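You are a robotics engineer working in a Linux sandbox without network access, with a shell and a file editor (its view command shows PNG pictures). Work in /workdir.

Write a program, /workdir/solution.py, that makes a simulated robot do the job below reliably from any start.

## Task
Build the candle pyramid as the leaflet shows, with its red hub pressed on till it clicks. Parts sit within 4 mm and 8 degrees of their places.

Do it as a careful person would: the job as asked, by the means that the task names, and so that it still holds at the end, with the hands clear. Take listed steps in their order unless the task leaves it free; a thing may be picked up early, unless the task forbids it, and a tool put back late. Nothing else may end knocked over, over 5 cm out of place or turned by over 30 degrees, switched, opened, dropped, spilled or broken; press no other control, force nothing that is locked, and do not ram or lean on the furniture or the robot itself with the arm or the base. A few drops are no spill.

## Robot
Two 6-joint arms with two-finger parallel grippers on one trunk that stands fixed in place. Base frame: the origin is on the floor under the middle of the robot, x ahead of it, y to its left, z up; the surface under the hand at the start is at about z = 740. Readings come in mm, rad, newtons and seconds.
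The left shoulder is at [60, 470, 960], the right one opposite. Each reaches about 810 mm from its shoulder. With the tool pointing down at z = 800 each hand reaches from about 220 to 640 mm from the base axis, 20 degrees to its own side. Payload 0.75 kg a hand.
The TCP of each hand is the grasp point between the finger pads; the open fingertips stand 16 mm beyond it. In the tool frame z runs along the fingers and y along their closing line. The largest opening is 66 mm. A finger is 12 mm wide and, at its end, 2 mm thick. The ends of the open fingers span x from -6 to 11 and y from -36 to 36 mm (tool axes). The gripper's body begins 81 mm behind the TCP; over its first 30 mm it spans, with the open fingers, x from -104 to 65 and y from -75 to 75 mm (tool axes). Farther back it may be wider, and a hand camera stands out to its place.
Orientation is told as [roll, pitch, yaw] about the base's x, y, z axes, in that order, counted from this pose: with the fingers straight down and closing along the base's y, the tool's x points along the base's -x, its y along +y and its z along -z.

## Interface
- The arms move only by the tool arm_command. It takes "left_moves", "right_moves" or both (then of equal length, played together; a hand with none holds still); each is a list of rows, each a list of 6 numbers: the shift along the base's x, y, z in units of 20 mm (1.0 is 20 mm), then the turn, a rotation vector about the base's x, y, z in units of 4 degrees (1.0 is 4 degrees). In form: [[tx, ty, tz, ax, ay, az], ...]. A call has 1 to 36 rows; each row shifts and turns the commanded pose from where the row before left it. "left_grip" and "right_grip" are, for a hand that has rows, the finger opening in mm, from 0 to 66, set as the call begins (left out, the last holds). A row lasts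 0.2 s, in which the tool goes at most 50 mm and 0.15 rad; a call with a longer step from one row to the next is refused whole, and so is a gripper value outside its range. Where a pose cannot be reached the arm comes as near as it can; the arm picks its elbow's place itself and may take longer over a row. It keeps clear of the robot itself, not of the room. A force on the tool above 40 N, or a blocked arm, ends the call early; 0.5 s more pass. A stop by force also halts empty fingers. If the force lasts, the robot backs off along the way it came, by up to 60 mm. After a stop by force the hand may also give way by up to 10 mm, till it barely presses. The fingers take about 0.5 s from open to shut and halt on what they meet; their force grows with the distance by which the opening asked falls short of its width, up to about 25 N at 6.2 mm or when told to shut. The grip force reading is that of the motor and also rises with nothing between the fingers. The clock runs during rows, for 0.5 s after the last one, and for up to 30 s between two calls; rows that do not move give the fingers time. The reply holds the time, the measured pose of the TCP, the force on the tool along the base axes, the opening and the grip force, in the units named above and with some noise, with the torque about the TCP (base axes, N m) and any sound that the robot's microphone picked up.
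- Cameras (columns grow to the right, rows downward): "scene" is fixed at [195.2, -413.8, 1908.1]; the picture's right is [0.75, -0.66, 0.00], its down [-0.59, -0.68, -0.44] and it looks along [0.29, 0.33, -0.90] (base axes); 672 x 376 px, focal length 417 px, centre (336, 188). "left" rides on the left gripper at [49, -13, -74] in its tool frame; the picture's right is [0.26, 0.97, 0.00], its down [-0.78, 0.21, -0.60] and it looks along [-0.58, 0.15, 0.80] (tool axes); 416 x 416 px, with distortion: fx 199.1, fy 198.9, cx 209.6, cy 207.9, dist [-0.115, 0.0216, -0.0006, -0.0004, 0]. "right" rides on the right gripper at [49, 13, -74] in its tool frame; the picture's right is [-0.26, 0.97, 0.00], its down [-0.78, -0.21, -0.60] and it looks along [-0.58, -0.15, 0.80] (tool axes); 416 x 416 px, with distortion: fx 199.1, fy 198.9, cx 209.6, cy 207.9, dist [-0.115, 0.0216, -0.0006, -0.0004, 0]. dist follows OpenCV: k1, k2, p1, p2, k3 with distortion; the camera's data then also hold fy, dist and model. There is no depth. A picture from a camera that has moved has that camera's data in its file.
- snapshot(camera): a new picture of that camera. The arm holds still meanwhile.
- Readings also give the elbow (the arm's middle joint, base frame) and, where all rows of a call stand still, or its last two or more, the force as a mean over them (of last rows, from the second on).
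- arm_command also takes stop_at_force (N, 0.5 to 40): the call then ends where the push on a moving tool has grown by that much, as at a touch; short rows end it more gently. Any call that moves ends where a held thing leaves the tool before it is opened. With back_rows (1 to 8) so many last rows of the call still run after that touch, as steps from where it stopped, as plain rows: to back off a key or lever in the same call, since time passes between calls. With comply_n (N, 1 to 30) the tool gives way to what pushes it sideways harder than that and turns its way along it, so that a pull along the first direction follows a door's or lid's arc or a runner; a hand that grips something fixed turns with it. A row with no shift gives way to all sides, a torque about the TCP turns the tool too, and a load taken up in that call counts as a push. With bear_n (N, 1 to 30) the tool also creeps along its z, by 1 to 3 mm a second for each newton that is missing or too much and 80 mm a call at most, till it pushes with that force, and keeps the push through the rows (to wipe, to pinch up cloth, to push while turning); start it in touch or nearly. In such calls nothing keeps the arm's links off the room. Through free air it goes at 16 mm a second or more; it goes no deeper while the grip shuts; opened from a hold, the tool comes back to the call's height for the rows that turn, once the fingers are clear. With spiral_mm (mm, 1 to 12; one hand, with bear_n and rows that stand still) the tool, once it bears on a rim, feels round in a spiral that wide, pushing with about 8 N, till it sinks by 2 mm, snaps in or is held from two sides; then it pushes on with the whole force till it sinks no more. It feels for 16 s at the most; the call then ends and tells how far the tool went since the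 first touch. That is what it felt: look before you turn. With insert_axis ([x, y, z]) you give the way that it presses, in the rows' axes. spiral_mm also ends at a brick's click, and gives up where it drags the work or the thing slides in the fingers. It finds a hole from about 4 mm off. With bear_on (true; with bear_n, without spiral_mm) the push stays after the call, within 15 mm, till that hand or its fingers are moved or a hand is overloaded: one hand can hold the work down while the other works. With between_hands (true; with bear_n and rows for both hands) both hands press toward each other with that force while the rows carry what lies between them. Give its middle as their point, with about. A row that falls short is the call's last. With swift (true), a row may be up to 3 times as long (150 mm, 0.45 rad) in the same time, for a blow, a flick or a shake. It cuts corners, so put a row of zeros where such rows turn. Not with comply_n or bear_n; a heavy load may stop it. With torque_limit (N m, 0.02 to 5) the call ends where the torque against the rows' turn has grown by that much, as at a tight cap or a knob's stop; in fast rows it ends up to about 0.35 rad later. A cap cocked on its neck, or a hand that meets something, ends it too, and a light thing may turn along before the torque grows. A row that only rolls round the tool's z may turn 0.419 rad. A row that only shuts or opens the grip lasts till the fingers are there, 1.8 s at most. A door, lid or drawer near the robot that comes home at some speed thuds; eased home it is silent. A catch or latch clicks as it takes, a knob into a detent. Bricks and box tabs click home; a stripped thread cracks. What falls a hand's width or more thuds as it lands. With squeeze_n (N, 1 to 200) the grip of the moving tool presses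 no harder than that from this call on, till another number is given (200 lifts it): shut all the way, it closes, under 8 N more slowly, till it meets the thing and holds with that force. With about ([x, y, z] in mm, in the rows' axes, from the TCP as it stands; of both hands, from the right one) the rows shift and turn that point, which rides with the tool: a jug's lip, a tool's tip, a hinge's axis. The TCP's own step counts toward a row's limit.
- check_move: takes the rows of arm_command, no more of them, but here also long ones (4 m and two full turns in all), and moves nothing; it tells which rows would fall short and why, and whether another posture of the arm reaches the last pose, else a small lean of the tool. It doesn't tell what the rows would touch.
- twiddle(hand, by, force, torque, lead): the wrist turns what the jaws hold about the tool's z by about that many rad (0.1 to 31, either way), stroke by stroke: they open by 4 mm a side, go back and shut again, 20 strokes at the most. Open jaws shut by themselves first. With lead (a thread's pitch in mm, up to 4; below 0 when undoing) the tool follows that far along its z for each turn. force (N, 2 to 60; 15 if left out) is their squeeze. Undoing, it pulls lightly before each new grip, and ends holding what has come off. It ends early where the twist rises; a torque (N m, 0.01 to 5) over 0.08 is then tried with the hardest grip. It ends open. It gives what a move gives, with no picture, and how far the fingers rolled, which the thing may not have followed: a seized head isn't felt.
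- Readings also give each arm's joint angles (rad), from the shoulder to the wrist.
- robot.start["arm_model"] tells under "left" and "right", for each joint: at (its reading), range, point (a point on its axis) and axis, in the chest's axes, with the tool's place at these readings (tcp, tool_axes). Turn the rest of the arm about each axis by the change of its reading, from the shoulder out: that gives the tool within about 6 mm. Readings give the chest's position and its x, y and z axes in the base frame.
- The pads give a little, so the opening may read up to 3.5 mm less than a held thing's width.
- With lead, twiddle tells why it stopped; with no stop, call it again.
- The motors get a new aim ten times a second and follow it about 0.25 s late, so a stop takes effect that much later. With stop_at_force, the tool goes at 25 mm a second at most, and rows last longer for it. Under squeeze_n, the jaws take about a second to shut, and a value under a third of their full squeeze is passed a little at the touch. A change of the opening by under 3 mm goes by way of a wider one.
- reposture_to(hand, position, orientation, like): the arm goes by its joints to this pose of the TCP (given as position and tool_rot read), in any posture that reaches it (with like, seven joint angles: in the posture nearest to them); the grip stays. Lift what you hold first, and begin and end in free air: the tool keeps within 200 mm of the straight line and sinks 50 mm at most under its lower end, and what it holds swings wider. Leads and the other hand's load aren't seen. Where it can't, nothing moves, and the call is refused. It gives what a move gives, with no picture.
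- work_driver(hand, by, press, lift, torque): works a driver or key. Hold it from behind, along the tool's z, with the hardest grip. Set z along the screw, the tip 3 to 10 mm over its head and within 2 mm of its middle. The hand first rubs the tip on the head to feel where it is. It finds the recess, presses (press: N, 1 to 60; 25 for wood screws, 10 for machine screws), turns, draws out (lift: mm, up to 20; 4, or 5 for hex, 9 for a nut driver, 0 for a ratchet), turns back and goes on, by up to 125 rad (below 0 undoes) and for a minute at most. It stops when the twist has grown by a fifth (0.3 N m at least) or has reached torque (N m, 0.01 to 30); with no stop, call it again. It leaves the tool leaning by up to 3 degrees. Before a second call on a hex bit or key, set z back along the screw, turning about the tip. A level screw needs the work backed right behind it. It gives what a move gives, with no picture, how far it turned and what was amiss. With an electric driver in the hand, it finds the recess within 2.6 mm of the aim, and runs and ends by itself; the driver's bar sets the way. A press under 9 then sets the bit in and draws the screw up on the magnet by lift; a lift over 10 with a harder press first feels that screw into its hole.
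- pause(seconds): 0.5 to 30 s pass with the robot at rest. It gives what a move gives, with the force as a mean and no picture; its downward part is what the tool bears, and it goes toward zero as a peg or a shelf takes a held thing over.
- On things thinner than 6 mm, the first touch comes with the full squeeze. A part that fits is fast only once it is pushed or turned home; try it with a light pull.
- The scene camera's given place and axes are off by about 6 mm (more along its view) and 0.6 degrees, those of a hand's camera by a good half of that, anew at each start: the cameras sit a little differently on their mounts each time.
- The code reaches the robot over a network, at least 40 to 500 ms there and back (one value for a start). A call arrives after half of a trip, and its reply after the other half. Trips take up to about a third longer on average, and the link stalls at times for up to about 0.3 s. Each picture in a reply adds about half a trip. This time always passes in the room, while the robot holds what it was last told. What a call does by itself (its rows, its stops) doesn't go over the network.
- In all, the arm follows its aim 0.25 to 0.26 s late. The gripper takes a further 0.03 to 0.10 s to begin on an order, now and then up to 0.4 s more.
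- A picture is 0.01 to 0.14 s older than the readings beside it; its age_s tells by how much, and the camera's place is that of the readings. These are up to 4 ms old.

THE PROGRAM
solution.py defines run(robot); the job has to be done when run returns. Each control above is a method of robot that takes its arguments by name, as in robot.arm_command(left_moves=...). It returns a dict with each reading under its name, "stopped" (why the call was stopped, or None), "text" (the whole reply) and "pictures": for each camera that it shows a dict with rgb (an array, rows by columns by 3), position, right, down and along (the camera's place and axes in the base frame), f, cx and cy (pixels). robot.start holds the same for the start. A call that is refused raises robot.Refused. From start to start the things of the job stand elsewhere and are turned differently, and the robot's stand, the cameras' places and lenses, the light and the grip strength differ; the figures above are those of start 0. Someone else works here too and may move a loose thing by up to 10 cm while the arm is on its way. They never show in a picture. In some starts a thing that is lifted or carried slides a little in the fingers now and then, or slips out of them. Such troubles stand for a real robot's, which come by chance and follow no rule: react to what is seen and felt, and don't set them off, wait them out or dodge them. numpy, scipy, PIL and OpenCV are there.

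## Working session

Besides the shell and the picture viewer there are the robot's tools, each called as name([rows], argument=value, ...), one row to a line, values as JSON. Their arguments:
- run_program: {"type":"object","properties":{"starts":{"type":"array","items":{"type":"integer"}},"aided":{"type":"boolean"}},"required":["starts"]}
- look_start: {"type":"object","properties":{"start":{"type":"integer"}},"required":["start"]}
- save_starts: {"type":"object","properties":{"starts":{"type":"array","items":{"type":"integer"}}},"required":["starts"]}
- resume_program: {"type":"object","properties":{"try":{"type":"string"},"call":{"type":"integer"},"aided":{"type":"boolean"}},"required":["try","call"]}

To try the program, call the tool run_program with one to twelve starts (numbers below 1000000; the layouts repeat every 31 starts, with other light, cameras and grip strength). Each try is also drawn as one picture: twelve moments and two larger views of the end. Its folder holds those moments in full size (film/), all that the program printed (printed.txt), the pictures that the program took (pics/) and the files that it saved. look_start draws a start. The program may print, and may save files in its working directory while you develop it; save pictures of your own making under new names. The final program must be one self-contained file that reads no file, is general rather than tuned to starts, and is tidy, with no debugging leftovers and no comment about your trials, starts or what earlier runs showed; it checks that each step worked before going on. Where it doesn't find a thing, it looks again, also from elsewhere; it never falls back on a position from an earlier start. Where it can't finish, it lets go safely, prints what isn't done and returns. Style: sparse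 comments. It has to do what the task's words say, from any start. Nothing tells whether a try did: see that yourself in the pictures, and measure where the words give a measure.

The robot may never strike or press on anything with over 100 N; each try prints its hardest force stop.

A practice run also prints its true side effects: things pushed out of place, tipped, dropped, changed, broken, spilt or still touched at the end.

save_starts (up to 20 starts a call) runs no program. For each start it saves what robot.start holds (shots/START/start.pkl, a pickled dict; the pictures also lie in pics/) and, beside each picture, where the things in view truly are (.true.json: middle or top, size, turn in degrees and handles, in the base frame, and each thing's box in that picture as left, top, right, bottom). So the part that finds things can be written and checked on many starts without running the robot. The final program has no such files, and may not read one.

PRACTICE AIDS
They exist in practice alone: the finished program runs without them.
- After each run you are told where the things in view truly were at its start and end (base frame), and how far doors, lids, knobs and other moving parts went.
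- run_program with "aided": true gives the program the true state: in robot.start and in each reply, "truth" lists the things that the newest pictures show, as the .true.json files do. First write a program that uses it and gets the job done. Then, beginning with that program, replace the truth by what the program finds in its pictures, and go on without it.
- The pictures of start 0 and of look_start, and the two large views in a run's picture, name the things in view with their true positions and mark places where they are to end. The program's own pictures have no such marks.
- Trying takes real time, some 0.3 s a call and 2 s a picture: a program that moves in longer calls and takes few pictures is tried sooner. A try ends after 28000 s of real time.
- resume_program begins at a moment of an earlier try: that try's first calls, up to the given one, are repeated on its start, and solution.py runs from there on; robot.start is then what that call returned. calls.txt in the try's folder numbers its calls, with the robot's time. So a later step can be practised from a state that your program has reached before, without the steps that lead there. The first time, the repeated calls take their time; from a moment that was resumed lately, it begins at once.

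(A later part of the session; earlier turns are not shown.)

```bash
cd /workdir; cat src/g_world.py; cat src/h_motion.py
```

```text
# ---------------------------------------------------------------- seeing

class Body(Node):
    """A thing on the table, in a hand or on the pyramid.  Once lost it stays an obstacle until it is found again."""

    def __init__(self, known, kind):
        super().__init__(known, Pose(), variances(1, 1))
        self.kind, self.shape, self.seat = kind, None, None
        self.trust, self.failures, self.reseatings = -0.1, 0, 0

    @property
    def lost(self):
        return self.trust < 0 or isinstance(self.parent, Body) and self.parent.lost

    @property
    def sure(self):
        return self.trust > 0.25 or self.parent is not None


class Eyes:
    """Keeps the filter in step with the robot's readings and pictures."""

    def __init__(self, robot):
        self.robot, self.known = robot, Filter()
        self.arms = {name: Arm(self.known, name, robot.start) for name in HANDS}
        told = Picture("scene", robot.start["pictures"]["scene"]).told
        turn = in_axes(told.R)
        self.cameras = {name: arm.camera for name, arm in self.arms.items()}
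        self.cameras["scene"] = Node(self.known, told, turn @ variances((6, 6, 12), 0.6) @ turn.T)
        self.whites = {name: [] for name in self.cameras}
        self.bodies = [Body(self.known, kind) for kind, count in COUNTS.items() for _ in range(count)]
        self.base, self.hub, self.rotor = self.of_kind("base", "hub", "turntable")
        self.thorough = False

    def of_kind(self, *kinds):
        return [body for body in self.bodies if body.kind in kinds]

    def seated(self, *kinds):
        return [body for body in self.of_kind(*kinds) if body.seat]

    def sway(self, degrees, turn, lean=(0, 0)):
        """Allows for the rotor having turned, and having leaned over together with the yoke and the pillars."""
        slopes = np.zeros((len(self.known.cov), 2))
        for body in self.seated("turntable", "pillar", "yoke") if self.seated("yoke") else [self.rotor]:
            shift, tilt = (-skew(150 * EZ), 0 * np.eye(3)) if body.kind == "yoke" else (0 * np.eye(3), np.eye(3))
            slopes[body.index] = np.vstack([shift, tilt])[:, :2]
            body.correct(slopes[body.index] @ lean)
            body.loosen(variances((0.3, 0.3, 0.1), 0.3) * degrees ** 2)
        self.known.cov += slopes @ slopes.T * (degrees * DEG) ** 2
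        self.rotor.loosen(variances(0, (0, 0, turn)))

    def upright(self, pose):
        """Where something on the rotor would be if the rotor did not lean."""
        rotor = self.rotor.local
        plumb = Pose((0, 0, rotor.p[2]), turn_onto(rotor.R[:, 2], EZ) @ rotor.R)
        return self.base.pose * plumb * self.rotor.pose.inv() * pose

    def wheel_turn(self, pic):
        """The turn of the rotor that best lays the seated vanes on the cream that nothing else explains."""
        vanes, angles = self.seated("vane"), np.arange(-120, 121, 2) * DEG
        blades = np.vstack([vane.seat([(x, 0, 4.8) for x in (50, 65, 80, 95)]) for vane in vanes])
        points = (self.hub.pose * turned(angles))(blades)
        rays = points.reshape(-1, 3) - pic.pose.p
        depth, _, material = cast(self.scene(pic.name, without=vanes), pic.pose.p, rays / norm(rays, axis=1)[:, None])
        telling = (depth > norm(rays, axis=1)) & (material != CREAM) & (material != PALE)
        score = (pic.lookup(pic.chance(CREAM) - np.float32(0.35), points) * telling.reshape(len(angles), -1)).sum(1) / 2
        return angles[(np.convolve(score, np.ones(5) / 5, "same") - 0.7 * np.abs(angles)).argmax()]

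    def scene(self, viewer, first=None, without=()):
        """The solids that a camera may see, led by one node's."""
        nodes = [body for body in self.bodies if not body.lost and body not in without] + list(self.arms.values())
        nodes = [first] * bool(first) + [node for node in nodes if node is not first]
        return ([(node.shape, node.pose) for node in nodes] + [(STAND, Pose())]
                + [solid for arm in self.arms.values() for solid in arm.solids(viewer)])

    def develop(self, name, data):
        pic = Picture(name, data)
        pic.pose = self.cameras[name].pose
        white = pic.table_colour()
        if white is not None:
            self.whites[name].append(white)
        if self.whites[name]:
            pic.white = np.median(self.whites[name], 0)
        pic.fits = {}
        return pic

    def fit(self, pic, node, slack):
        return Fit(pic, self.scene(pic.name, node), 0, self.known.spread(self.cameras[pic.name], node) + slack)

    def retrace(self, pic, body, fit, gain):
        """Tries whether a body that fits poorly has slid in the fingers, turned with the rotor or been nudged."""
        mover, tries, slack = body, [body.local], variances((6, 6, 2), (3, 3, 6))
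        if isinstance(body.parent, Arm):
            tries += [body.local * Pose((0, 0, way * d)) for d in (4, 9, 15) for way in (-1, 1)]
            tries += [Pose(PAD, rot_y(way * a * DEG)) * Pose(-PAD) * body.local for a in (8, 18, 30) for way in (-1, 1)]
            slack = variances(1.5, 3)
        elif body.seat:
            mover, slack = self.rotor, variances((4, 4, 0.8) if body.pose.p[2] > TABLE_Z + 150 else 0.8, (1, 1, 3))
            guesses = vec(6, -6, 13, -13, 21, -21, 30, -30, 40, -40) * DEG
            angles = [0, self.wheel_turn(pic)] if self.seated("vane") else guesses
            tries = [mover.local * Pose(R=rot_z(angle)) for angle in angles]
        best = mover.local
        start = best  #DEV
        first, bar = fit, max(fit.support + gain, 0.62)
        for mover.local in tries:
            other = self.fit(pic, body, slack)
            if other.support > bar and other.count > max(0.7 * first.count, 30):
                fit, best, bar = other, mover.local, other.support + 0.02
        mover.local = best
        if fit is not first:
            if mover is self.rotor:
                self.sway(1.5, 6)
            else:
                mover.loosen(slack)
            self.log("retraced", body.kind, start.twist_to(best), body.pose.twist_to(fit.pose), first.count, first.support, bar)  #DEV
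        return fit

    def measure(self, pic, node, slack=variances(0.7, 0.7), at_work=False):
        """Fits a body or a hand's fingers to the picture and, if the outline is borne out, learns from it."""
        camera = self.cameras[pic.name]
        fit = self.fit(pic, node, slack)
        if at_work and fit.count > 35:
            limit, gain = (0.68, 0.1) if node.seat and node.kind in ("turntable", "hub") else (0.48, 0.2)
            if fit.support < limit:
                fit = self.retrace(pic, node, fit, gain)
        pic.fits[node], fit.good, fit.bad = fit, fit.support > 0.52, fit.count > 25 and fit.support < 0.33
        if fit.good:
            spread = self.known.spread(camera, node)
            gap = node.pose.twist_to(fit.pose)
            softened = np.eye(6) + fit.weight @ (spread + variances(0.3, 0.2))
            fit.surprise = gap @ np.linalg.solve(softened, fit.weight @ gap)
            if fit.surprise > 25 and isinstance(node, Body):
                node.loosen(variances(3, 3))
            self.known.update(camera, node, fit)
            pic.pose = camera.pose
        return fit

    def study(self, pic, bodies=None):
        """Measures the bodies in view, the large ones first, and notes those that are not where they were."""
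        if pic.name in self.arms and len(self.whites[pic.name]) < 6:
            self.measure(pic, self.arms[pic.name], variances(0.2, 0.05))
        ranked = []
        for body in self.bodies if bodies is None else bodies:
            if body.shape:
                local = pic.pose.local(body.pose(body.shape.centre))
                size = pic.f[0] * body.shape.radius / norm(local)
                if local[2] + body.shape.radius > 0.5 * norm(local) and size > 14:
                    ranked.append((body.lost, body.kind in ("leaflet", "rack"), -size, len(ranked), body))
        for *_, body in sorted(ranked):
            if COUNTS[body.kind] > 1 and np.trace(self.known.spread(self.cameras[pic.name], body)[:2, :2]) > 16 ** 2:
                continue
            at_work = body.kind in ROTOR if body.seat else bodies is not None or body is self.base
            fit = self.measure(pic, body, at_work=at_work)
            if not body.parent and (pic.name in self.arms or not 0.25 < fit.support < 0.62):
                body.trust = np.clip(body.trust + fit.evidence, -0.1, 0.8)
        for body in self.seated(*STEPS):
            if body in pic.fits and body.parent in pic.fits and pic.fits[body.parent].good:
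                body.trust = np.clip(body.trust + 0.3 * pic.fits[body].good - 0.3 * pic.fits[body].bad, -0.1, 0.8)

    def lose(self, body):
        """Notes that a body is no longer where it was, but probably near."""
        if body.parent:
            body.put(None, Pose((*body.pose.p[:2], TABLE_Z), body.pose.R), variances(1, 1))
        body.trust, body.seat, self.thorough = -0.1, None, True
        self.log("lost", body.kind, body.pose.p.round())  #DEV

    def host(self, kind):
        return self.of_kind(PARTS[kind].host)[0]

    def free_seats(self, kind):
        return [seat for seat in PARTS[kind].seats if all(body.seat is not seat for body in self.bodies)]

    def check_seats(self, pic):
        """Looks whether a lost part has dropped into a seat."""
        for body in self.of_kind(*STEPS):
            host, before = self.host(body.kind), body.local
            if body.shape and body.lost and not body.parent and (host.seat or host is self.base):
                for seat in self.free_seats(body.kind):
                    body.put(host, seat, variances(1.5, 2))
                    if self.measure(pic, body).evidence > 0.08:
                        body.seat, body.trust = seat, 0.4
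                        break
                else:
                    body.put(None, before, variances(1, 1))

    def discover(self, pic, kinds=COUNTS):
        """Looks all over a picture for bodies that are lost, or that fit better than those not yet sure."""
        camera, drawn = self.cameras[pic.name], None
        self.check_seats(pic)
        for kind in kinds:
            unsure = [body for body in self.of_kind(kind) if not body.sure]
            if not unsure:
                continue
            poor = [body for body in unsure
                    if body in pic.fits and pic.fits[body].count > 20 and pic.fits[body].support < 0.75]
            rests = [rest for rest in RESTS if rest.kind == kind and (self.thorough or not rest.rare)]
            slopes, seen_from = camera.slopes(), pic.pose
            scene = self.scene(pic.name, without=poor)
            if drawn != poor:
                owners, drawn = pic.owners(scene), poor
            for fit in detect(pic, scene, owners, rests, len(unsure), slopes @ self.known.cov @ slopes.T):
                pose = camera.pose * seen_from.inv() * fit.pose
                centre = pose(fit.rest.shape.centre)
                gaps = {body: norm(body.pose(body.shape.centre) - centre) if body.shape else 150 for body in unsure}
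                body = min(unsure, key=lambda body: body.trust + gaps[body] / 1e4 - 2 * (gaps[body] < 25))
                if fit.evidence > body.trust or body in poor and fit.support > pic.fits[body].support + 0.1:
                    unsure.remove(body)
                    drawn = None
                    if body is self.base:
                        pose = min((pose * Pose(R=rot_z(k * 120 * DEG)) for k in range(3)),
                                   key=lambda pose: norm(pose.R - body.pose.R))
                    level_pose = Pose((*pose.p[:2], fit.start.p[2]), turn_onto(pose.R @ fit.start.R[2], EZ) @ pose.R)
                    body.put(None, level_pose, fit.cov + variances((60, 60, 0), (0, 0, 20)))
                    body.shape, body.trust = fit.rest.shape, fit.evidence
                    fit.pose, fit.good = pose, True
                    self.known.update(camera, body, fit)
                    pic.pose, pic.fits[body] = camera.pose, fit


# ---------------------------------------------------------------- moving

JOINT_COST = vec(450, 450, 350, 170, 200, 130)
OPEN = 66


class Trouble(Exception):
    """A step that did not work and has to be tried in another way."""


def within_limits(q):
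    return ((q > JOINT_LOW) & (q < JOINT_HIGH)).all(-1)


def joint_line(a, b, step):
    count = int(norm((b - a) * JOINT_COST) / step) + 1
    return a + (b - a) * np.arange(1, count + 1)[:, None] / count


class Mover(Eyes):
    def __init__(self, robot):
        super().__init__(robot)
        self.random = np.random.default_rng(0)
        self.last = robot.start
        self.floor, self.heard = TABLE_Z, ""
        self.unrest = 0.0
        self.table = np.zeros((1, 3))

    def other(self, arm):
        return self.arms[OTHER[arm.name]]

    def call(self, control, **arguments):
        self.last = getattr(self.robot, control)(**arguments)
        self.heard += str(self.last.get("heard") or "")
        for arm in self.arms.values():
            arm.read(self.last)
        return self.last

    def check_holds(self):
        for arm in self.arms.values():
            body = arm.held
            if body and arm.width < min(0.4 * PARTS[body.kind].thickness, 4):
                arm.held = None
                self.lose(body)
                raise Trouble(f"the {body.kind} slipped out")

    def look(self, name, bodies=None):
        pic = self.develop(name, self.robot.snapshot(camera=name)["pictures"][name])
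        self.study(pic, bodies)
        return pic

    def distances(self, points, far, ignore):
        """How far each point is from the things and the robot's stand, exact up to its own limit."""
        solids = [(body.shape, body.pose) for body in self.bodies if body.shape and body not in ignore]
        low, high = points.min(0) - 100, points.max(0) + 100
        for shape, pose in solids + [(STAND, Pose())]:
            centre = pose(shape.centre)
            if norm(centre - np.clip(centre, low, high)) < shape.radius:
                d = points - centre
                near = np.flatnonzero(np.einsum("ij,ij->i", d, d) < np.maximum(shape.radius + far, 0) ** 2)
                far[near] = shape.distance(pose.local(points[near]), far[near])
        return far

    def clearance(self, arm, q, width=None, load=None, ignore=(), cap=40.0, partner=True, fine=False):
        """For each row of joint angles, the room between this arm and everything else, up to a cap.

        For fine work the fingertips' room counts several times, since their place is known best.
        """
        if load is None and arm.held:
            load = arm.held.shape, arm.held.local
        centres, radii = arm.balls(q, arm.width if width is None else width, load)
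        points, radii = centres.reshape(-1, 3), np.tile(radii, len(q))
        other = self.other(arm)
        far = np.minimum(points[:, 2] - self.floor, cap + radii)
        far = self.distances(points, far, [*ignore, arm.held, partner or other.held])
        if partner:
            low, high = points.min(0) - 100, points.max(0) + 100
            theirs, sizes = other.balls(other.q[None], other.width)
            for centre, size in zip(theirs[0][sizes > 5], sizes[sizes > 5] + 20):
                if norm(centre - np.clip(centre, low, high)) < size:
                    d = points - centre
                    far = np.minimum(far, np.sqrt(np.einsum("ij,ij->i", d, d)) - size)
        return ((far - radii) * (np.maximum(7 / radii, 1) if fine else 1)).reshape(len(q), -1).min(1)

    def play(self, arm, path, free=True, settle=1, **options):
        """Runs one arm along a path of joint readings; tells whether it ran to the end."""
        start = arm.settled()
        rows = [row.tolist() for row in arm.rows(path)] + [[0] * 6] * settle
        for first in range(0, len(rows), 36):
            reply = self.call("arm_command", **{arm.name + "_moves": rows[first:first + 36]}, **options)
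            if reply["stopped"] or "out of reach" in reply["text"]:
                arm.sag, arm.aim, arm.way = arm.SAG.copy(), arm.q + arm.SAG, np.zeros(6)
                arm.command = arm.read_pose(arm.aim)
                arm.lead_cov[:, 0, 0] += 0.01 ** 2
                self.check_holds()
                arm.balked.append(arm.q)
                return False
        self.check_holds()
        if free and not arm.pressing:
            arm.learn_lead(start)
        return True

    def grip(self, arm, width, **options):
        return self.call("arm_command", **{arm.name + "_moves": [[0] * 6], arm.name + "_grip": float(width)}, **options)

    def line(self, arm, goal, step):
        """Joint readings along the straight way to a pose."""
        start = arm.pose_at(arm.settled())
        twist = start.twist_to(goal)
        count = int(max(norm(twist[:3]), 250 * norm(twist[3:])) / step) + 1
        path = np.array([arm.solve(start.moved(twist * k / count)) for k in range(1, count + 1)])
        if (np.abs(np.diff([arm.q, *path], axis=0)) > 1).any() or (path[:, 2] < 0.3).any():
            raise Trouble("out of reach")
        return path

    def slide(self, arm, goal, step=20, **options):
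        return self.play(arm, self.line(arm, goal, step), **options)

    def reach(self, arm, goal, tolerance=0.8, point=(0, 0, 0), step=15, weights=vec(1, 1, 1)):
        """Slides to a pose and corrects until a point of the tool is there."""
        for k in range(7):
            off, askew = norm((arm.pose(point) - goal(point)) * weights), norm(rotvec(arm.pose.R @ goal.R.T))
            if off < tolerance * (1 + 0.15 * k) and askew < DEG:
                break
            if not self.slide(arm, goal, step):
                raise Trouble("the arm was stopped")

    def lower(self, arm, goal, step, wobble=0.0, settle=1):
        """Slides into contact; the wrist may circle meanwhile to work a peg into its hole."""
        path = self.line(arm, goal, step)
        phase = np.arange(len(path)) * 1.1
        size = wobble / HAND * np.minimum(np.arange(len(path))[::-1] / 3, 1)
        sideways = size * np.sin(phase) / np.sin(path[:, 4])
        path[:, 3:] += np.column_stack([sideways, size * np.cos(phase), -sideways * np.cos(path[:, 4])])
        return self.play(arm, path, free=False, settle=settle)

    def relax(self, arm):
        """Takes the strain out of an arm that presses on something."""
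        arm.aim, arm.way = arm.q + arm.sag, np.zeros(6)
        self.play(arm, [arm.q], free=False, settle=0)

    def route(self, arm, goal, margin=25):
        """Corners of a free way through joint space: out of the clutter at both ends, and over it between them."""
        ends = np.array([arm.q, goal])
        room, tools = self.clearance(arm, ends), arm.pose_at(ends)

        def free(*corners):
            q = np.vstack([joint_line(a, b, 15) for a, b in zip(corners, corners[1:])])
            steps = norm((q[:, None] - ends) * JOINT_COST, axis=2)
            need = np.minimum((np.minimum(room * 0.7, room) - 1 + 0.04 * steps).min(1), margin)
            floor = np.minimum((tools.p[:, 2] - 15 + 0.08 * steps).min(1), TABLE_Z + 170)
            return (arm.pose_at(q).p[:, 2] >= floor).all() and (self.clearance(arm, q, cap=margin + 1) >= need).all()

        if free(*ends):
            return [goal]
        sides = []
        for end, tool in zip(ends, tools):
            ways = -tool.R[:, 2], arm.shoulder - tool.p, tool.p - self.base.pose.p
            back, home, away = (unit(way * (1, 1, 0)) for way in ways)
            outs = [arm.solve(tool.shifted(EZ * up + far * way)) for up, far, way in (
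                (70, 0, back), (50, 45, back), (10, 50, back), (30, 0, back), (140, 0, back), (60, 100, back),
                (40, 70, home), (100, 120, home), (30, 50, away), (110, 80, away), (15, 30, away))]
            outs = [out for out in outs if within_limits(out) and np.abs(out - end).max() < 1 and free(end, out)]
            sides.append([[end, out] for out in outs] + [[end]])
        for attempt in range(200):
            mine, theirs = sides[attempt % 2], sides[1 - attempt % 2]
            if attempt < 8:
                way, step = mine[0], vec(0, -0.18, 0, 0, 0, 0) * (attempt // 2)
            else:
                way = mine[self.random.integers(len(mine))]
                step = (arm.ready - way[-1]) * self.random.uniform(-0.2, 1) + self.random.normal(0, 0.2, 6)
                step *= self.random.uniform(0.2, 1)
            corner = np.clip(way[-1] + step, JOINT_LOW, JOINT_HIGH)
            if free(way[-1], corner):
                mine.append(way + [corner])
                for other in (theirs[-1], min(theirs, key=lambda other: norm((other[-1] - corner) * JOINT_COST))):
                    if free(corner, other[-1]):
                        way = (mine[-1] + other[::-1])[::1 - 2 * (attempt % 2)]
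                        for k in range(len(way) - 2, 0, -1):
                            if free(way[k - 1], way[k + 1]):
                                del way[k]
                        return way[1:]
        return None

    def travel(self, arm, goal, **options):
        """Goes to a posture; the other arm makes way if need be."""
        other = self.other(arm)
        (mine,), sizes = arm.balls(goal[None], OPEN)
        (theirs,), their_sizes = other.balls(other.q[None], OPEN)
        apart = (norm(mine[:, None] - theirs, axis=2) - sizes[:, None] - their_sizes).min()
        corners = apart > 70 and self.route(arm, goal)
        if not corners:
            self.park(other)
            corners = self.route(arm, goal)
        self.follow(arm, corners, **options)

    def follow(self, arm, corners, **options):
        if not corners:
            raise Trouble("no free way")
        path = [arm.q]
        for corner in corners:
            path += [*joint_line(path[-1], corner, 42), corner]
        if not self.play(arm, np.array(path[1:]), **options):
            raise Trouble("the arm was stopped")

    def park(self, arm):
        """Takes an arm to its rest; the other one goes first if it is in the way."""
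        if np.abs(arm.q - arm.ready).max() > 0.1:
            other, corners = self.other(arm), self.route(arm, arm.ready)
            if not corners:
                self.follow(other, self.route(other, other.ready))
            self.follow(arm, corners or self.route(arm, arm.ready))

    def viewpoints(self, arm, target, distances, slopes, azimuths=np.arange(0, 360, 15) * DEG):
        """Joint angles at which the hand's camera faces a point, with the distance and direction of each view."""
        distance, slope, azimuth, roll = combinations(distances, slopes, azimuths, np.arange(-180, 180, 30) * DEG)
        sight = unit(vec(-0.22, 0, 1))
        R = tool_axes(azimuth, np.pi / 2 - slope, roll)
        direction = R[..., 2]
        R = R @ turn_onto(sight, EZ)
        q = arm.solve(Pose(target - direction * distance[:, None] - R @ arm.camera.local.p, R))
        ok = within_limits(q)
        return q[ok], distance[ok], direction[ok]

    def travel_to_best(self, arm, q, cost, room=30):
        """Goes to the cheapest of these postures that is free and can be got to."""
        q = q[np.argsort(cost + norm((q - arm.q) * JOINT_COST, axis=1) / 1500)[:600]]
        for first in range(0, len(q), 50):
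            batch = q[first:first + 50]
            for goal in batch[self.clearance(arm, batch, OPEN) > room][:2]:
                corners = self.route(arm, goal)
                if corners:
                    return self.follow(arm, corners, **{arm.name + "_grip": OPEN})
        raise Trouble("no place for the camera")

    def view(self, arm, target, distance, slope, azimuth=None):
        """Takes the hand's camera as near to the given view as it can get."""
        slopes = slope + vec(0, -15, 15, -30, 30) * DEG
        q, distances, directions = self.viewpoints(arm, target, distance * vec(1, 1.3, 1.7, 2.3), slopes)
        cost = np.log(distances / distance) * 1.5 + np.abs(np.arcsin(-directions[:, 2]) - slope)
        if azimuth is not None:
            cost += np.abs(wrap(np.arctan2(directions[:, 1], directions[:, 0]) - azimuth)) * np.cos(slope)
        self.travel_to_best(arm, q, cost)

    def in_sight(self, arm, q, points):
        """How well the hand's camera sees each point from each posture, from 0 to 1."""
        cameras = arm.pose_at(q) * arm.camera.local
        local = cameras.inv()(points)
        rays = points - cameras.p[:, None]
        x, _, z = np.moveaxis(arm.pose_at(q).inv()(points) - arm.camera.local.p, -1, 0)
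        below_fingers = x > -0.5 * z
        ahead, up = STAND_EDGE[0] - cameras.p[:, :1], STAND_EDGE[1] - cameras.p[:, 2:]
        past_stand = (ahead < 0) | (rays[..., 2] * ahead > rays[..., 0] * up)
        framed = np.abs(local[..., :2]).max(-1) < local[..., 2]
        return (below_fingers & framed & past_stand) * np.clip(2.6 - norm(rays, axis=2) / 220, 0, 1)

    def search(self, bodies, views):
        """Takes pictures from one place after another until these bodies are surely known."""
        grid = np.column_stack(combinations(np.arange(200, 740, 40.0), np.arange(-700, 600, 40.0), [TABLE_Z + 20]))
        need = np.ones(len(grid))
        kinds = [kind for kind in COUNTS if any(body.kind == kind for body in bodies)]
        for _ in range(views):
            unsure = [body for body in bodies if not body.sure]
            if not unsure:
                break
            unseen = {body.kind for body in unsure if body.lost} - {"leaflet"}
            self.floor = max([TABLE_Z] + [rest.top for rest in RESTS if rest.kind in unseen])
            weight = need * (0.02 + any(body.lost for body in unsure))
            for body in unsure:
                racks = [rack for rack in self.of_kind("rack") if rack.shape is RACKS.get(body.kind, False)]
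                for clue in [body] if body.shape else racks:
                    off = norm(grid - clue.pose(clue.shape.centre), axis=1) / (100 if body.lost else 30)
                    weight += need ** 0.3 * 3 * np.exp(-0.5 * off ** 2)
            options = []
            for arm in self.arms.values():
                if not arm.held:
                    targets = grid[self.random.choice(len(grid), 12, p=weight ** 2 / (weight ** 2).sum())]
                    q = np.vstack([self.viewpoints(arm, at, vec(300, 400), vec(50, 70) * DEG)[0] for at in targets])
                    q = self.random.permutation(q)[:500]
                    q = q[(arm.pose_at(q).p[:, 2] > self.floor + 50) & (arm.pose_at(q).p[:, 1] * arm.sign < 0)]
                    if len(q):
                        options.append((arm, q, -2 * np.log(self.in_sight(arm, q, grid) @ weight + 1e-3)))
            try:
                arm, q, cost = min(options, key=lambda option: option[2].min())
                self.travel_to_best(arm, q, cost)
                need *= 1 - 0.75 * self.in_sight(arm, arm.q[None], grid)[0]
                self.discover(self.look(arm.name), kinds)
            except (Trouble, ValueError):
                self.floor = TABLE_Z
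                for arm in self.arms.values():
                    self.park(arm)
        self.floor = TABLE_Z

    def survey(self):
        """Finds all things: the large ones from the scene camera, then the rest from the hands' cameras."""
        self.floor = max(rest.top for rest in RESTS if rest.kind != "leaflet")
        for name, arm in self.arms.items():
            self.study(self.develop(name, self.robot.start["pictures"][name]))
            self.play(arm, [arm.q - vec(0, 0.12, 0, 0, 0, 0)])
            self.park(arm)
        self.discover(self.look("scene"), LANDMARKS)
        for arm in self.arms.values():
            self.view(arm, vec(450, -50, TABLE_Z) if self.base.lost else self.base.pose.p, 350, 60 * DEG)
            self.discover(self.look(arm.name))
            self.park(arm)
        self.search(self.of_kind("base", "leaflet", *STEPS), 9)
        self.search(self.bodies, 2)
        if not all(body.sure for body in self.of_kind(*STEPS)):
            self.thorough = True
            self.search(self.of_kind(*STEPS), 8)
        self.place_racks()
        known = [body.pose(body.shape.corners)[:, :2] for body in self.bodies if body.sure]
        if known:
            self.table = ConvexHull(np.vstack(known)).equations

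    def place_racks(self):
        """A row of pillars or candles tells where its rack is, even where little of the rack shows."""
        for kind, middle in ROW_MIDDLES.items():
            row = sorted((body.pose.p * (1, 1, 0) for body in self.of_kind(kind) if body.sure), key=lambda p: -p[1])
            if len(row) == 3 and abs(norm(row[2] - row[0]) - 90) < 8:
                pose = Pose(row[1] + EZ * TABLE_Z, rot_z(heading(row[2] - row[0]))) * Pose((-middle, 0, 0))
                rack = min(self.of_kind("rack"), key=lambda rack:
                           rack.trust - (rack.shape is RACKS[kind]) - 2 * (norm(rack.pose.p - pose.p) < 70))
                if rack.lost or rack.shape is not RACKS[kind] or norm(rack.pose.p - pose.p) > 12:
                    self.log("rack placed", kind, rack.pose.p.round(), pose.p.round(), rack.trust)  #DEV
                    rack.put(None, pose, variances((5, 5, 1), (0.3, 0.3, 2)))
                    rack.shape, rack.trust = RACKS[kind], 0.4
```

```bash
cd /workdir; cat src/f_detect.py; cat src/c_parts.py
```

```text
# ---------------------------------------------------------------- finding things

TABLE_AREA = vec(170, -780), vec(830, 660)


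class Rest:
    """One way in which a kind of thing rests on the table, with a template to look for it."""

    def __init__(self, kind, shape, material, key, turn=None, lift=0.0, period=360, play=(0.3, 0.3), rare=False):
        self.kind, self.shape, self.material, self.period = kind, shape, material, period * DEG
        self.rare, self.on_table = rare, lift == 0
        R = np.eye(3) if turn is None else turn
        key = R @ vec(*key)
        self.pose = Pose((-key[0], -key[1], lift - (shape.corners @ R[2]).min()), R)
        self.cov = variances((7, 7, play[0]), (play[1], play[1], 10))
        self.height = TABLE_Z + self.pose.p[2] + key[2]
        self.top = TABLE_Z + self.pose(shape.corners)[:, 2].max()

    @functools.cache
    def template(self, slant):
        """Outline points, outward normals and materials, as seen from +x at this angle from above."""
        R = tool_axes(np.pi, slant)
        centre = self.pose(self.shape.centre)
        view = Picture("", dict(rgb=np.zeros((600, 600, 3)), f=1000, cx=300, cy=300, position=centre - 1000 * R[:, 2],
                                right=R[:, 0], down=R[:, 1], along=R[:, 2]))
        outline = Outline(view, [(self.shape, self.pose)], 0)
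        rim = np.flatnonzero(outline.outer == ANY)
        rim = rim[np.linspace(0, len(rim) - 1, 32).astype(int)]
        return self.pose(outline.points[rim]), outline.normals[rim] @ R[:, :2].T, outline.inner[rim]

    def match(self, pic, maps, spots, yaws, slant):
        """The best of these placings as rows (x, y, yaw, score)."""
        points, normals, materials = self.template(slant)
        probe = np.clip(self.shape.radius / 18, 4, 9)
        for stride, keep in ((4, 2500), (1, 400)):
            poses, score = Pose(spots, rot_z(yaws)), 0
            for m in set(materials[::stride]):
                some = np.flatnonzero(materials[::stride] == m) * stride
                inner, outer = (pic.lookup(maps(m), poses(points[some] + way * probe * normals[some]), 0.3)
                                for way in (-1, 1))
                score = score + (inner - outer).sum(1) * stride / len(points)
            best = np.argsort(-score)[:keep]
            spots, yaws, score = spots[best], yaws[best], score[best]
        return np.column_stack([spots[:, :2], yaws, score])

    def candidates(self, pic, maps, count):
        """The likeliest poses, given a map of each material."""
        v, u = np.nonzero(maps(self.material) > 0.5)
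        spots = pic.on_plane(np.stack([u, v], 1), self.height)
        spots = spots[((spots[:, :2] > TABLE_AREA[0]) & (spots[:, :2] < TABLE_AREA[1])).all(1)]
        farthest = pic.f[0] * (2 + self.shape.radius / 80 + 2 * (pic.name == "scene"))
        spots = spots[norm(spots - pic.pose.p, axis=1) < farthest]
        grain = 3.5 + self.shape.radius / 40
        cells = (spots[:, 0] // grain) * 1000 + spots[:, 1] // grain
        spots = spots[np.unique(cells, return_index=True)[1]] * (1, 1, 0) + EZ * TABLE_Z
        if not len(spots):
            return []
        if self.period:
            yaws = np.arange(-self.period / 2, self.period / 2, min(12 * DEG, 9 / self.shape.radius))
            rows = self.match(pic, maps, np.repeat(spots, len(yaws), 0), np.tile(yaws, len(spots)), 0.0)
        else:
            x, y, z = (pic.pose.p - spots).T
            slants = np.minimum(np.arctan2(np.hypot(x, y), z - self.shape.centre[2]) // 0.3, 3) * 0.3 + 0.15
            rows = np.vstack([self.match(pic, maps, spots[slants == s], np.arctan2(y, x)[slants == s], s)
                              for s in set(slants)])
        found = []
        while len(found) < count and rows[:, 3].max() > 0.28:
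            x, y, yaw, score = rows[rows[:, 3].argmax()]
            found.append((score, self, Pose((x, y, TABLE_Z), rot_z(yaw)) * self.pose))
            alike = np.abs(wrap(rows[:, 2] - yaw, self.period or 1e-9)) < 0.7
            rows[alike & (norm(rows[:, :2] - (x, y), axis=1) < min(0.4 * self.shape.radius + 6, 25)), 3] = 0
        return found

    def phased(self, pic, pose):
        """Turns a round part about its axis until its holes and cups lie where the picture lacks its own colour."""
        if self.kind not in ("base", "turntable", "hub"):
            return pose
        marks = [piece.centre + 0.6 * (piece.corners() - piece.centre)
                 for piece in self.shape.pieces if norm(piece.centre[:2]) > 10]
        turned = pose * Pose(R=rot_z(np.arange(0, 120, 3) * DEG))
        own = pic.chance(self.material) * np.minimum(pic.rgb.mean(2) / pic.white.mean(), 1).astype(np.float32)
        return turned[pic.lookup(own, turned(np.concatenate(marks)), 0.5).sum(1).argmin()]


RESTS = [
    Rest("base", BASE, WOOD, (0, 45, 20), period=0),
    Rest("leaflet", LEAFLET, PALE, (10, 0, 18), period=30, play=(1, 0.5)),
    Rest("yoke", YOKE, GREEN, (0, 10, 10), period=120),
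    Rest("hub", HUB, RED, (0, 0, 28), period=0),
    Rest("turntable", TURNTABLE, CREAM, (15, 0, 37), period=0, play=(0.5, 1)),
    Rest("turntable", TURNTABLE, CREAM, (0, 20, 37), rot_y(25 * DEG), play=(3, 5)),
    *[Rest("rack", shape, RACK, (0, 12, shape.corners[:, 2].max()), play=(1, 0.3)) for shape in RACKS.values()],
    Rest("pillar", PILLAR, CREAM, (0, 0, 115), lift=14, period=0, play=(0.7, 1)),
    Rest("tree", TREE, GREEN, (0, 0, 30), period=0, play=(2.5, 0.7)),
    Rest("tree", TREE, GREEN, (0, 0, 30), rot_y(103 * DEG), play=(1.5, 4)),
    Rest("candle", CANDLE, RED, (0, 0, 45), lift=4, period=0, play=(1.5, 1)),
    Rest("vane", VANE, CREAM, (80, 0, 4), rot_y(9 * DEG) @ rot_x(-35 * DEG), play=(1, 2)),
    Rest("vane", VANE, CREAM, (80, 0, 4), rot_y(2 * DEG), lift=7, play=(1, 2)),
    # After a fall: lying on the table, or propped on something.
    *[Rest(*thing, lift=lift, play=play, rare=True) for lift, play in ((0, (1, 3)), (13, (11, 10))) for thing in (
        ("turntable", TURNTABLE, CREAM, (0, 0, 37), rot_y(106.5 * DEG)),
        ("pillar", PILLAR, CREAM, (0, 0, 60), rot_y(90 * DEG)),
        ("candle", CANDLE, RED, (0, 0, 37), rot_y(90 * DEG)),
        ("hub", HUB, RED, (0, 0, 14), rot_y(90 * DEG)),
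        ("vane", VANE, CREAM, (80, 0, 4), rot_x(30 * DEG)),
        ("vane", VANE, CREAM, (80, 0, 4), rot_y(-6 * DEG) @ rot_x(-85 * DEG)),
        ("vane", VANE, CREAM, (80, 0, 4), rot_y(4 * DEG) @ rot_x(145 * DEG)))],
    *[Rest(*thing, lift=13, play=(11, 10), rare=True) for thing in (
        ("tree", TREE, GREEN, (0, 0, 30), rot_y(103 * DEG)),
        ("yoke", YOKE, GREEN, (0, 10, 10)),
        ("vane", VANE, CREAM, (80, 0, 4), rot_x(-30 * DEG)))],
    Rest("candle", CANDLE, RED, (0, 0, 45), period=0, rare=True),
    Rest("hub", HUB, RED, (0, 0, 28), lift=13, period=0, play=(11, 10), rare=True),
]
COUNTS = dict(base=1, leaflet=1, yoke=1, hub=1, turntable=1, rack=3, pillar=3, tree=3, candle=3, vane=6)
STEPS = ("turntable", "tree", "pillar", "yoke", "candle", "hub", "vane")
ROTOR = ("turntable", "tree", "hub", "vane")
LANDMARKS = ("base", "leaflet", "yoke", "hub", "turntable", "rack")


def depth_in(scene, shape, poses):
    """How deep a shape sticks in the table or in other solids, at each of these poses."""
    points = poses(shape.skin).reshape(-1, 3)
    room = np.minimum(points[:, 2] - TABLE_Z, 0)
    for solid, pose in scene:
        if norm(pose(solid.centre) - points[0]) < solid.radius + 2 * shape.radius + 60:
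            room = solid.distance(pose.local(points), room)
    return -room.reshape(-1, len(shape.skin)).min(1)


def propped(pic, scene, shape, pose):
    """The lowest pose in the same line of sight at which a part lies on other things rather than in them."""
    lift, tilt, azimuth = combinations(np.arange(0, 37, 3.0), vec(0, 7, 14, 22) * DEG, np.arange(8) * np.pi / 4)
    centre = pose(shape.centre)
    ray = pic.pose.p - centre
    poses = Pose(centre + np.outer(lift, ray / ray[2]), rot_z(azimuth) @ rot_y(tilt) @ rot_z(-azimuth))
    poses = poses * Pose(-centre) * pose
    return poses[(lift + 15 * tilt + 5 * np.maximum(depth_in(scene, shape, poses), 1.5)).argmin()]


def detect(pic, scene, owners, rests, count, camera_cov):
    """Up to `count` fits of a kind of thing that the scene does not hold yet; `owners` is the scene's image."""
    @functools.cache
    def explained(material):
        alike = {BLACK, PALE, material, {WOOD: RACK, RACK: WOOD}.get(material)}
        return np.array([bool(shape.materials & alike) for shape, _ in scene] + [False])[owners]

    @functools.cache
    def maps(material):
        known = cv2.resize(explained(material).astype(np.float32), tuple(pic.size.tolist())) > 0.2
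        return cv2.GaussianBlur(np.where(known, np.float32(0.3), pic.chance(material)), (0, 0), 0.7)

    tried = sorted((c for rest in rests for c in rest.candidates(pic, maps, count + 1)), key=lambda c: -c[0])
    fits = []
    for score, rest, pose in tried[:2 * count + 2]:
        if score > 0.6 * tried[0][0]:
            starts = [(pose, rest.cov, 0.1 * rest.rare)]
            if rest.kind in STEPS and rest.on_table and depth_in(scene, rest.shape, pose)[0] > 6:
                starts = [(pose, rest.cov, 0.3),
                          (propped(pic, scene, rest.shape, pose), variances(7, 9), 0.1 * rest.rare)]
            for start, cov, doubt in starts:
                arm = lever(start.p - pic.pose.p)
                spread = cov + arm @ camera_cov @ arm.T * np.diag(vec(0, 0, 1, 1, 1, 0))
                fit = Fit(pic, scene + [(rest.shape, rest.phased(pic, start))], len(scene), spread)
                fit.rest, fit.start, fit.cov, fit.rank = rest, start, cov, doubt - fit.support - 0.3 * score
                fits.append(fit)
    found, taken = [], np.zeros(owners.shape, bool)
    for fit in sorted(fits, key=lambda fit: fit.rank):
        if fit.evidence > 0.02 and len(found) < count:
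            mask = pic.owners([(fit.rest.shape, fit.pose)]) == 0
            beside = np.array([shape is STAND for shape, _ in scene] + [True])[owners]
            around = (cv2.dilate(mask.astype(np.uint8), np.ones((5, 5))) > mask) & beside
            table = pic.chance(TABLE)[1::3, 1::3] * (owners < 0)
            on_table = table[around].sum() > 0.6 * around.sum() and abs(fit.pose.p[1]) < 600
            fresh = (mask & ~taken & ~explained(fit.rest.material)).sum() > 0.6 * mask.sum()
            if fresh and (on_table or fit.rest.kind != "rack"):
                taken |= mask
                found.append(fit)
    return found


# ---------------------------------------------------------------- the parts (mm, z up as they stand)

PIXEL_ORIGIN = -0.5


def ring(radius, first, count=3):
    return [radius * level(first * DEG + 2 * np.pi * k / count)[:2] for k in range(count)]


PILLAR_HOLES, CUPS = ring(70, 90), ring(79.5, 30)
BASE = Shape(
    Lathe([(0, 0, WOOD), (97, 0), (100, 3), (100, 14.5), (96, 20), (0, 20)]),
    Lathe([(8.8, 20, BRASS), (8.8, 40), (5.4, 40, DARK), (0, 40)]),
    *[spot(4, 20, xy) for xy in PILLAR_HOLES],
    *[Lathe([(15.3, 20, BRASS), (16, 22), (9.3, 22), (9.3, 36.5), (7.5, 36.5, DARK), (0, 36.5)], xy) for xy in CUPS])
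PILLAR = Shape(Lathe([(0, 0, CREAM), (2.4, 0), (3.9, 3), (3.9, 12), (8, 12), (8, 31), (7.1, 35), (7.1, 80),
                      (7.9, 81, RED), (7.9, 93, CREAM), (7.1, 94), (7.1, 139), (8, 143), (8, 162), (3.9, 162),
                      (3.9, 171), (2.4, 174), (0, 174)]))
YOKE = Shape(
    Lathe([(0, 0, GREEN), (15.6, 0), (15.6, 10), (6.8, 10, DARK), (0, 10)]),
    *[Lathe([(0, 0, GREEN), (11.8, 0), (11.8, 10), (5.9, 10, DARK), (0, 10)], xy) for xy in PILLAR_HOLES],
    *[box((12, 62), (-6.8, 6.8), (0.5, 9.4), GREEN, Pose(R=rot_z(heading(xy)))) for xy in PILLAR_HOLES])
TREE_HOLES = ring(34, 0)
TURNTABLE = Shape(
    Lathe([(0, 0, BRASS), (3, 0), (3.8, 1), (3.8, 24), (0, 24)]),
    Lathe([(0, 24, CREAM), (52, 24), (52, 27, RED), (52, 33.7, CREAM), (52, 37), (0, 37)]),
    Lathe([(0, 37, CREAM), (7, 37), (7, 101.5), (6, 104), (7.3, 116), (4.7, 124.4), (0, 124.4)]),
    Lathe([(0, 124.4, BRASS), (3.7, 124.4), (3.7, 196), (2.3, 196), (2.3, 205), (1, 208), (0, 208)]),
    *[spot(7.2, 37, xy) for xy in TREE_HOLES])
TREE = Shape(Lathe([(0, 0, CREAM), (5.8, 0), (6.8, 1), (6.8, 16, GREEN), (14, 16), (14, 23.6), (6.5, 34), (11, 34),
                    (4, 47.5), (8, 47.5), (0.6, 64), (0, 64)]))
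CANDLE = Shape(Lathe([(0, 0, RED), (6.1, 0), (7, 1.3), (7, 68), (2.9, 75), (0, 75)]))
SLOTS = [Pose(R=rot_z(k * np.pi / 3)) * Pose((21.1, 0, 28)) for k in range(6)]
HUB = Shape(Lathe([(0, 0, RED), (29, 0), (32, 2.2), (32, 26.8), (31.3, 28), (0, 28)]),
            *[box((-4.55, 4.55), (-3.05, 3.05), (-0.1, 0.05), DARK, slot) for slot in SLOTS])
BLADE = [(x, side * y, z) for x, y in ((33.3, 5.8), (102.6, 21.2), (107.1, 19.6), (110.3, 15.3))
         for side in (-1, 1) for z in (-1.25, 1.25)]
VANE = Shape(
    box((-5.7, 38.5), (-4.3, 4.3), (0, 9.2), CREAM), box((-4.4, 4.4), (-2.95, 2.95), (-16.4, 0), CREAM),
    Convex(Pose((0, 0, 4.8), rot_x(35 * DEG))(BLADE), CREAM))
# A lying vane looks much the same on its other face, with its tab up.
OVERTURNED = Pose((110, 0, 4.7), rot_x(35 * DEG) @ rot_y(-4 * DEG) @ rot_x(145 * DEG)) * Pose((-110, 0, -4.7))
RACKS = {kind: Shape(box((-x / 2, x / 2), (-y / 2, y / 2), (0, z), RACK))
         for kind, x, y, z in (("pillar", 252, 64, 26), ("candle", 296, 44, 16), ("vane", 300, 53, 24))}
ROW_MIDDLES = dict(pillar=-55.3, candle=-80.0)
LEAFLET = Shape(box((0, 3), (-210, 210), (0, 297), PALE, Pose(R=rot_y(30 * DEG))))


PAD = vec(3.3, 0, 16)


@functools.lru_cache(16)
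def fingers(width):
    blade = vec((-1.5, 0, 16), (8.05, 0, 16), (-1.5, 2.55, 16), (8.05, 2.55, 16),
                (-21.9, 5.7, -40), (19.5, 5.7, -40), (-21.9, 26.7, -40), (19.5, 26.7, -40))
    return Shape(*[Convex((blade + EY * width / 2) * (1, side, 1), BLACK) for side in (-1, 1)])


@functools.lru_cache(16)
def hand_body(width):
    root = vec((-22.5, 5, -39), (21, 5, -39), (-22.5, 27, -39), (21, 28, -39),
               (-30, 6, -56), (29, 6, -52), (-30, 30, -56), (29, 31, -52),
               (-28, 6, -74), (24, 6, -74), (-28, 29, -74), (24, 29, -74))
    return Shape(*[Convex((root + EY * width / 2) * (1, side, 1), BLACK) for side in (-1, 1)],
                 box((-30, 22), (-77, 77), (-97, -72), BLACK), box((-36, 22), (-30, 30), (-230, -97), BLACK),
                 box((-114, -36), (-25, 25), (-136, -97), BLACK))


@functools.lru_cache(16)
def hand_balls(width):
    """The gripper as balls (x, y, z, radius), with a margin that grows away from the fingertips."""
    balls = [(52, y, -79, 19) for y in (-13, 13)]
    balls += [(32, 0, -86, 14), (-52, 0, -124, 18), (-10, 0, -115, 38), (-10, 0, -152, 42)]
    balls += [(x, y, -84, 19) for x in (-17, 8) for y in np.linspace(-64, 64, 7)]
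    balls += [(x, y, -116, 24) for x in (-97, -76) for y in (-11, 11)]
    for back in (1.8, 7, 14, 24, 36, 51, 68):
        r = min(1.4 + 0.18 * back, 14)
        balls += [(x, side * (width / 2 + min(0.1 * back, 6) + r), 16 - back, r) for side in (-1, 1)
                  for x in np.linspace(-1.5 - 0.365 * back + 0.8 * r, 8.05 + 0.25 * back - 0.8 * r, 3)]
    return np.array(balls)


CAMERA_BODY = Shape(box((26, 70), (-34, 34), (-104, -62), BLACK))
UPPER_LINK = Shape(box((-45, 45), (-45, 45), (0, 345), BLACK))
LOWER_LINK = Shape(box((-42, 42), (-42, 42), (-100, 300), BLACK))
STAND_EDGE = 183, 843
STAND = Shape(box((-400, STAND_EDGE[0]), (-640, 640), (TABLE_Z, STAND_EDGE[1]), ANY),
              *[Lathe([(0, 836, ANY), (105, 836), (75, 900), (60, 1010), (0, 1010)], (60, y)) for y in (-470, 470)])
```

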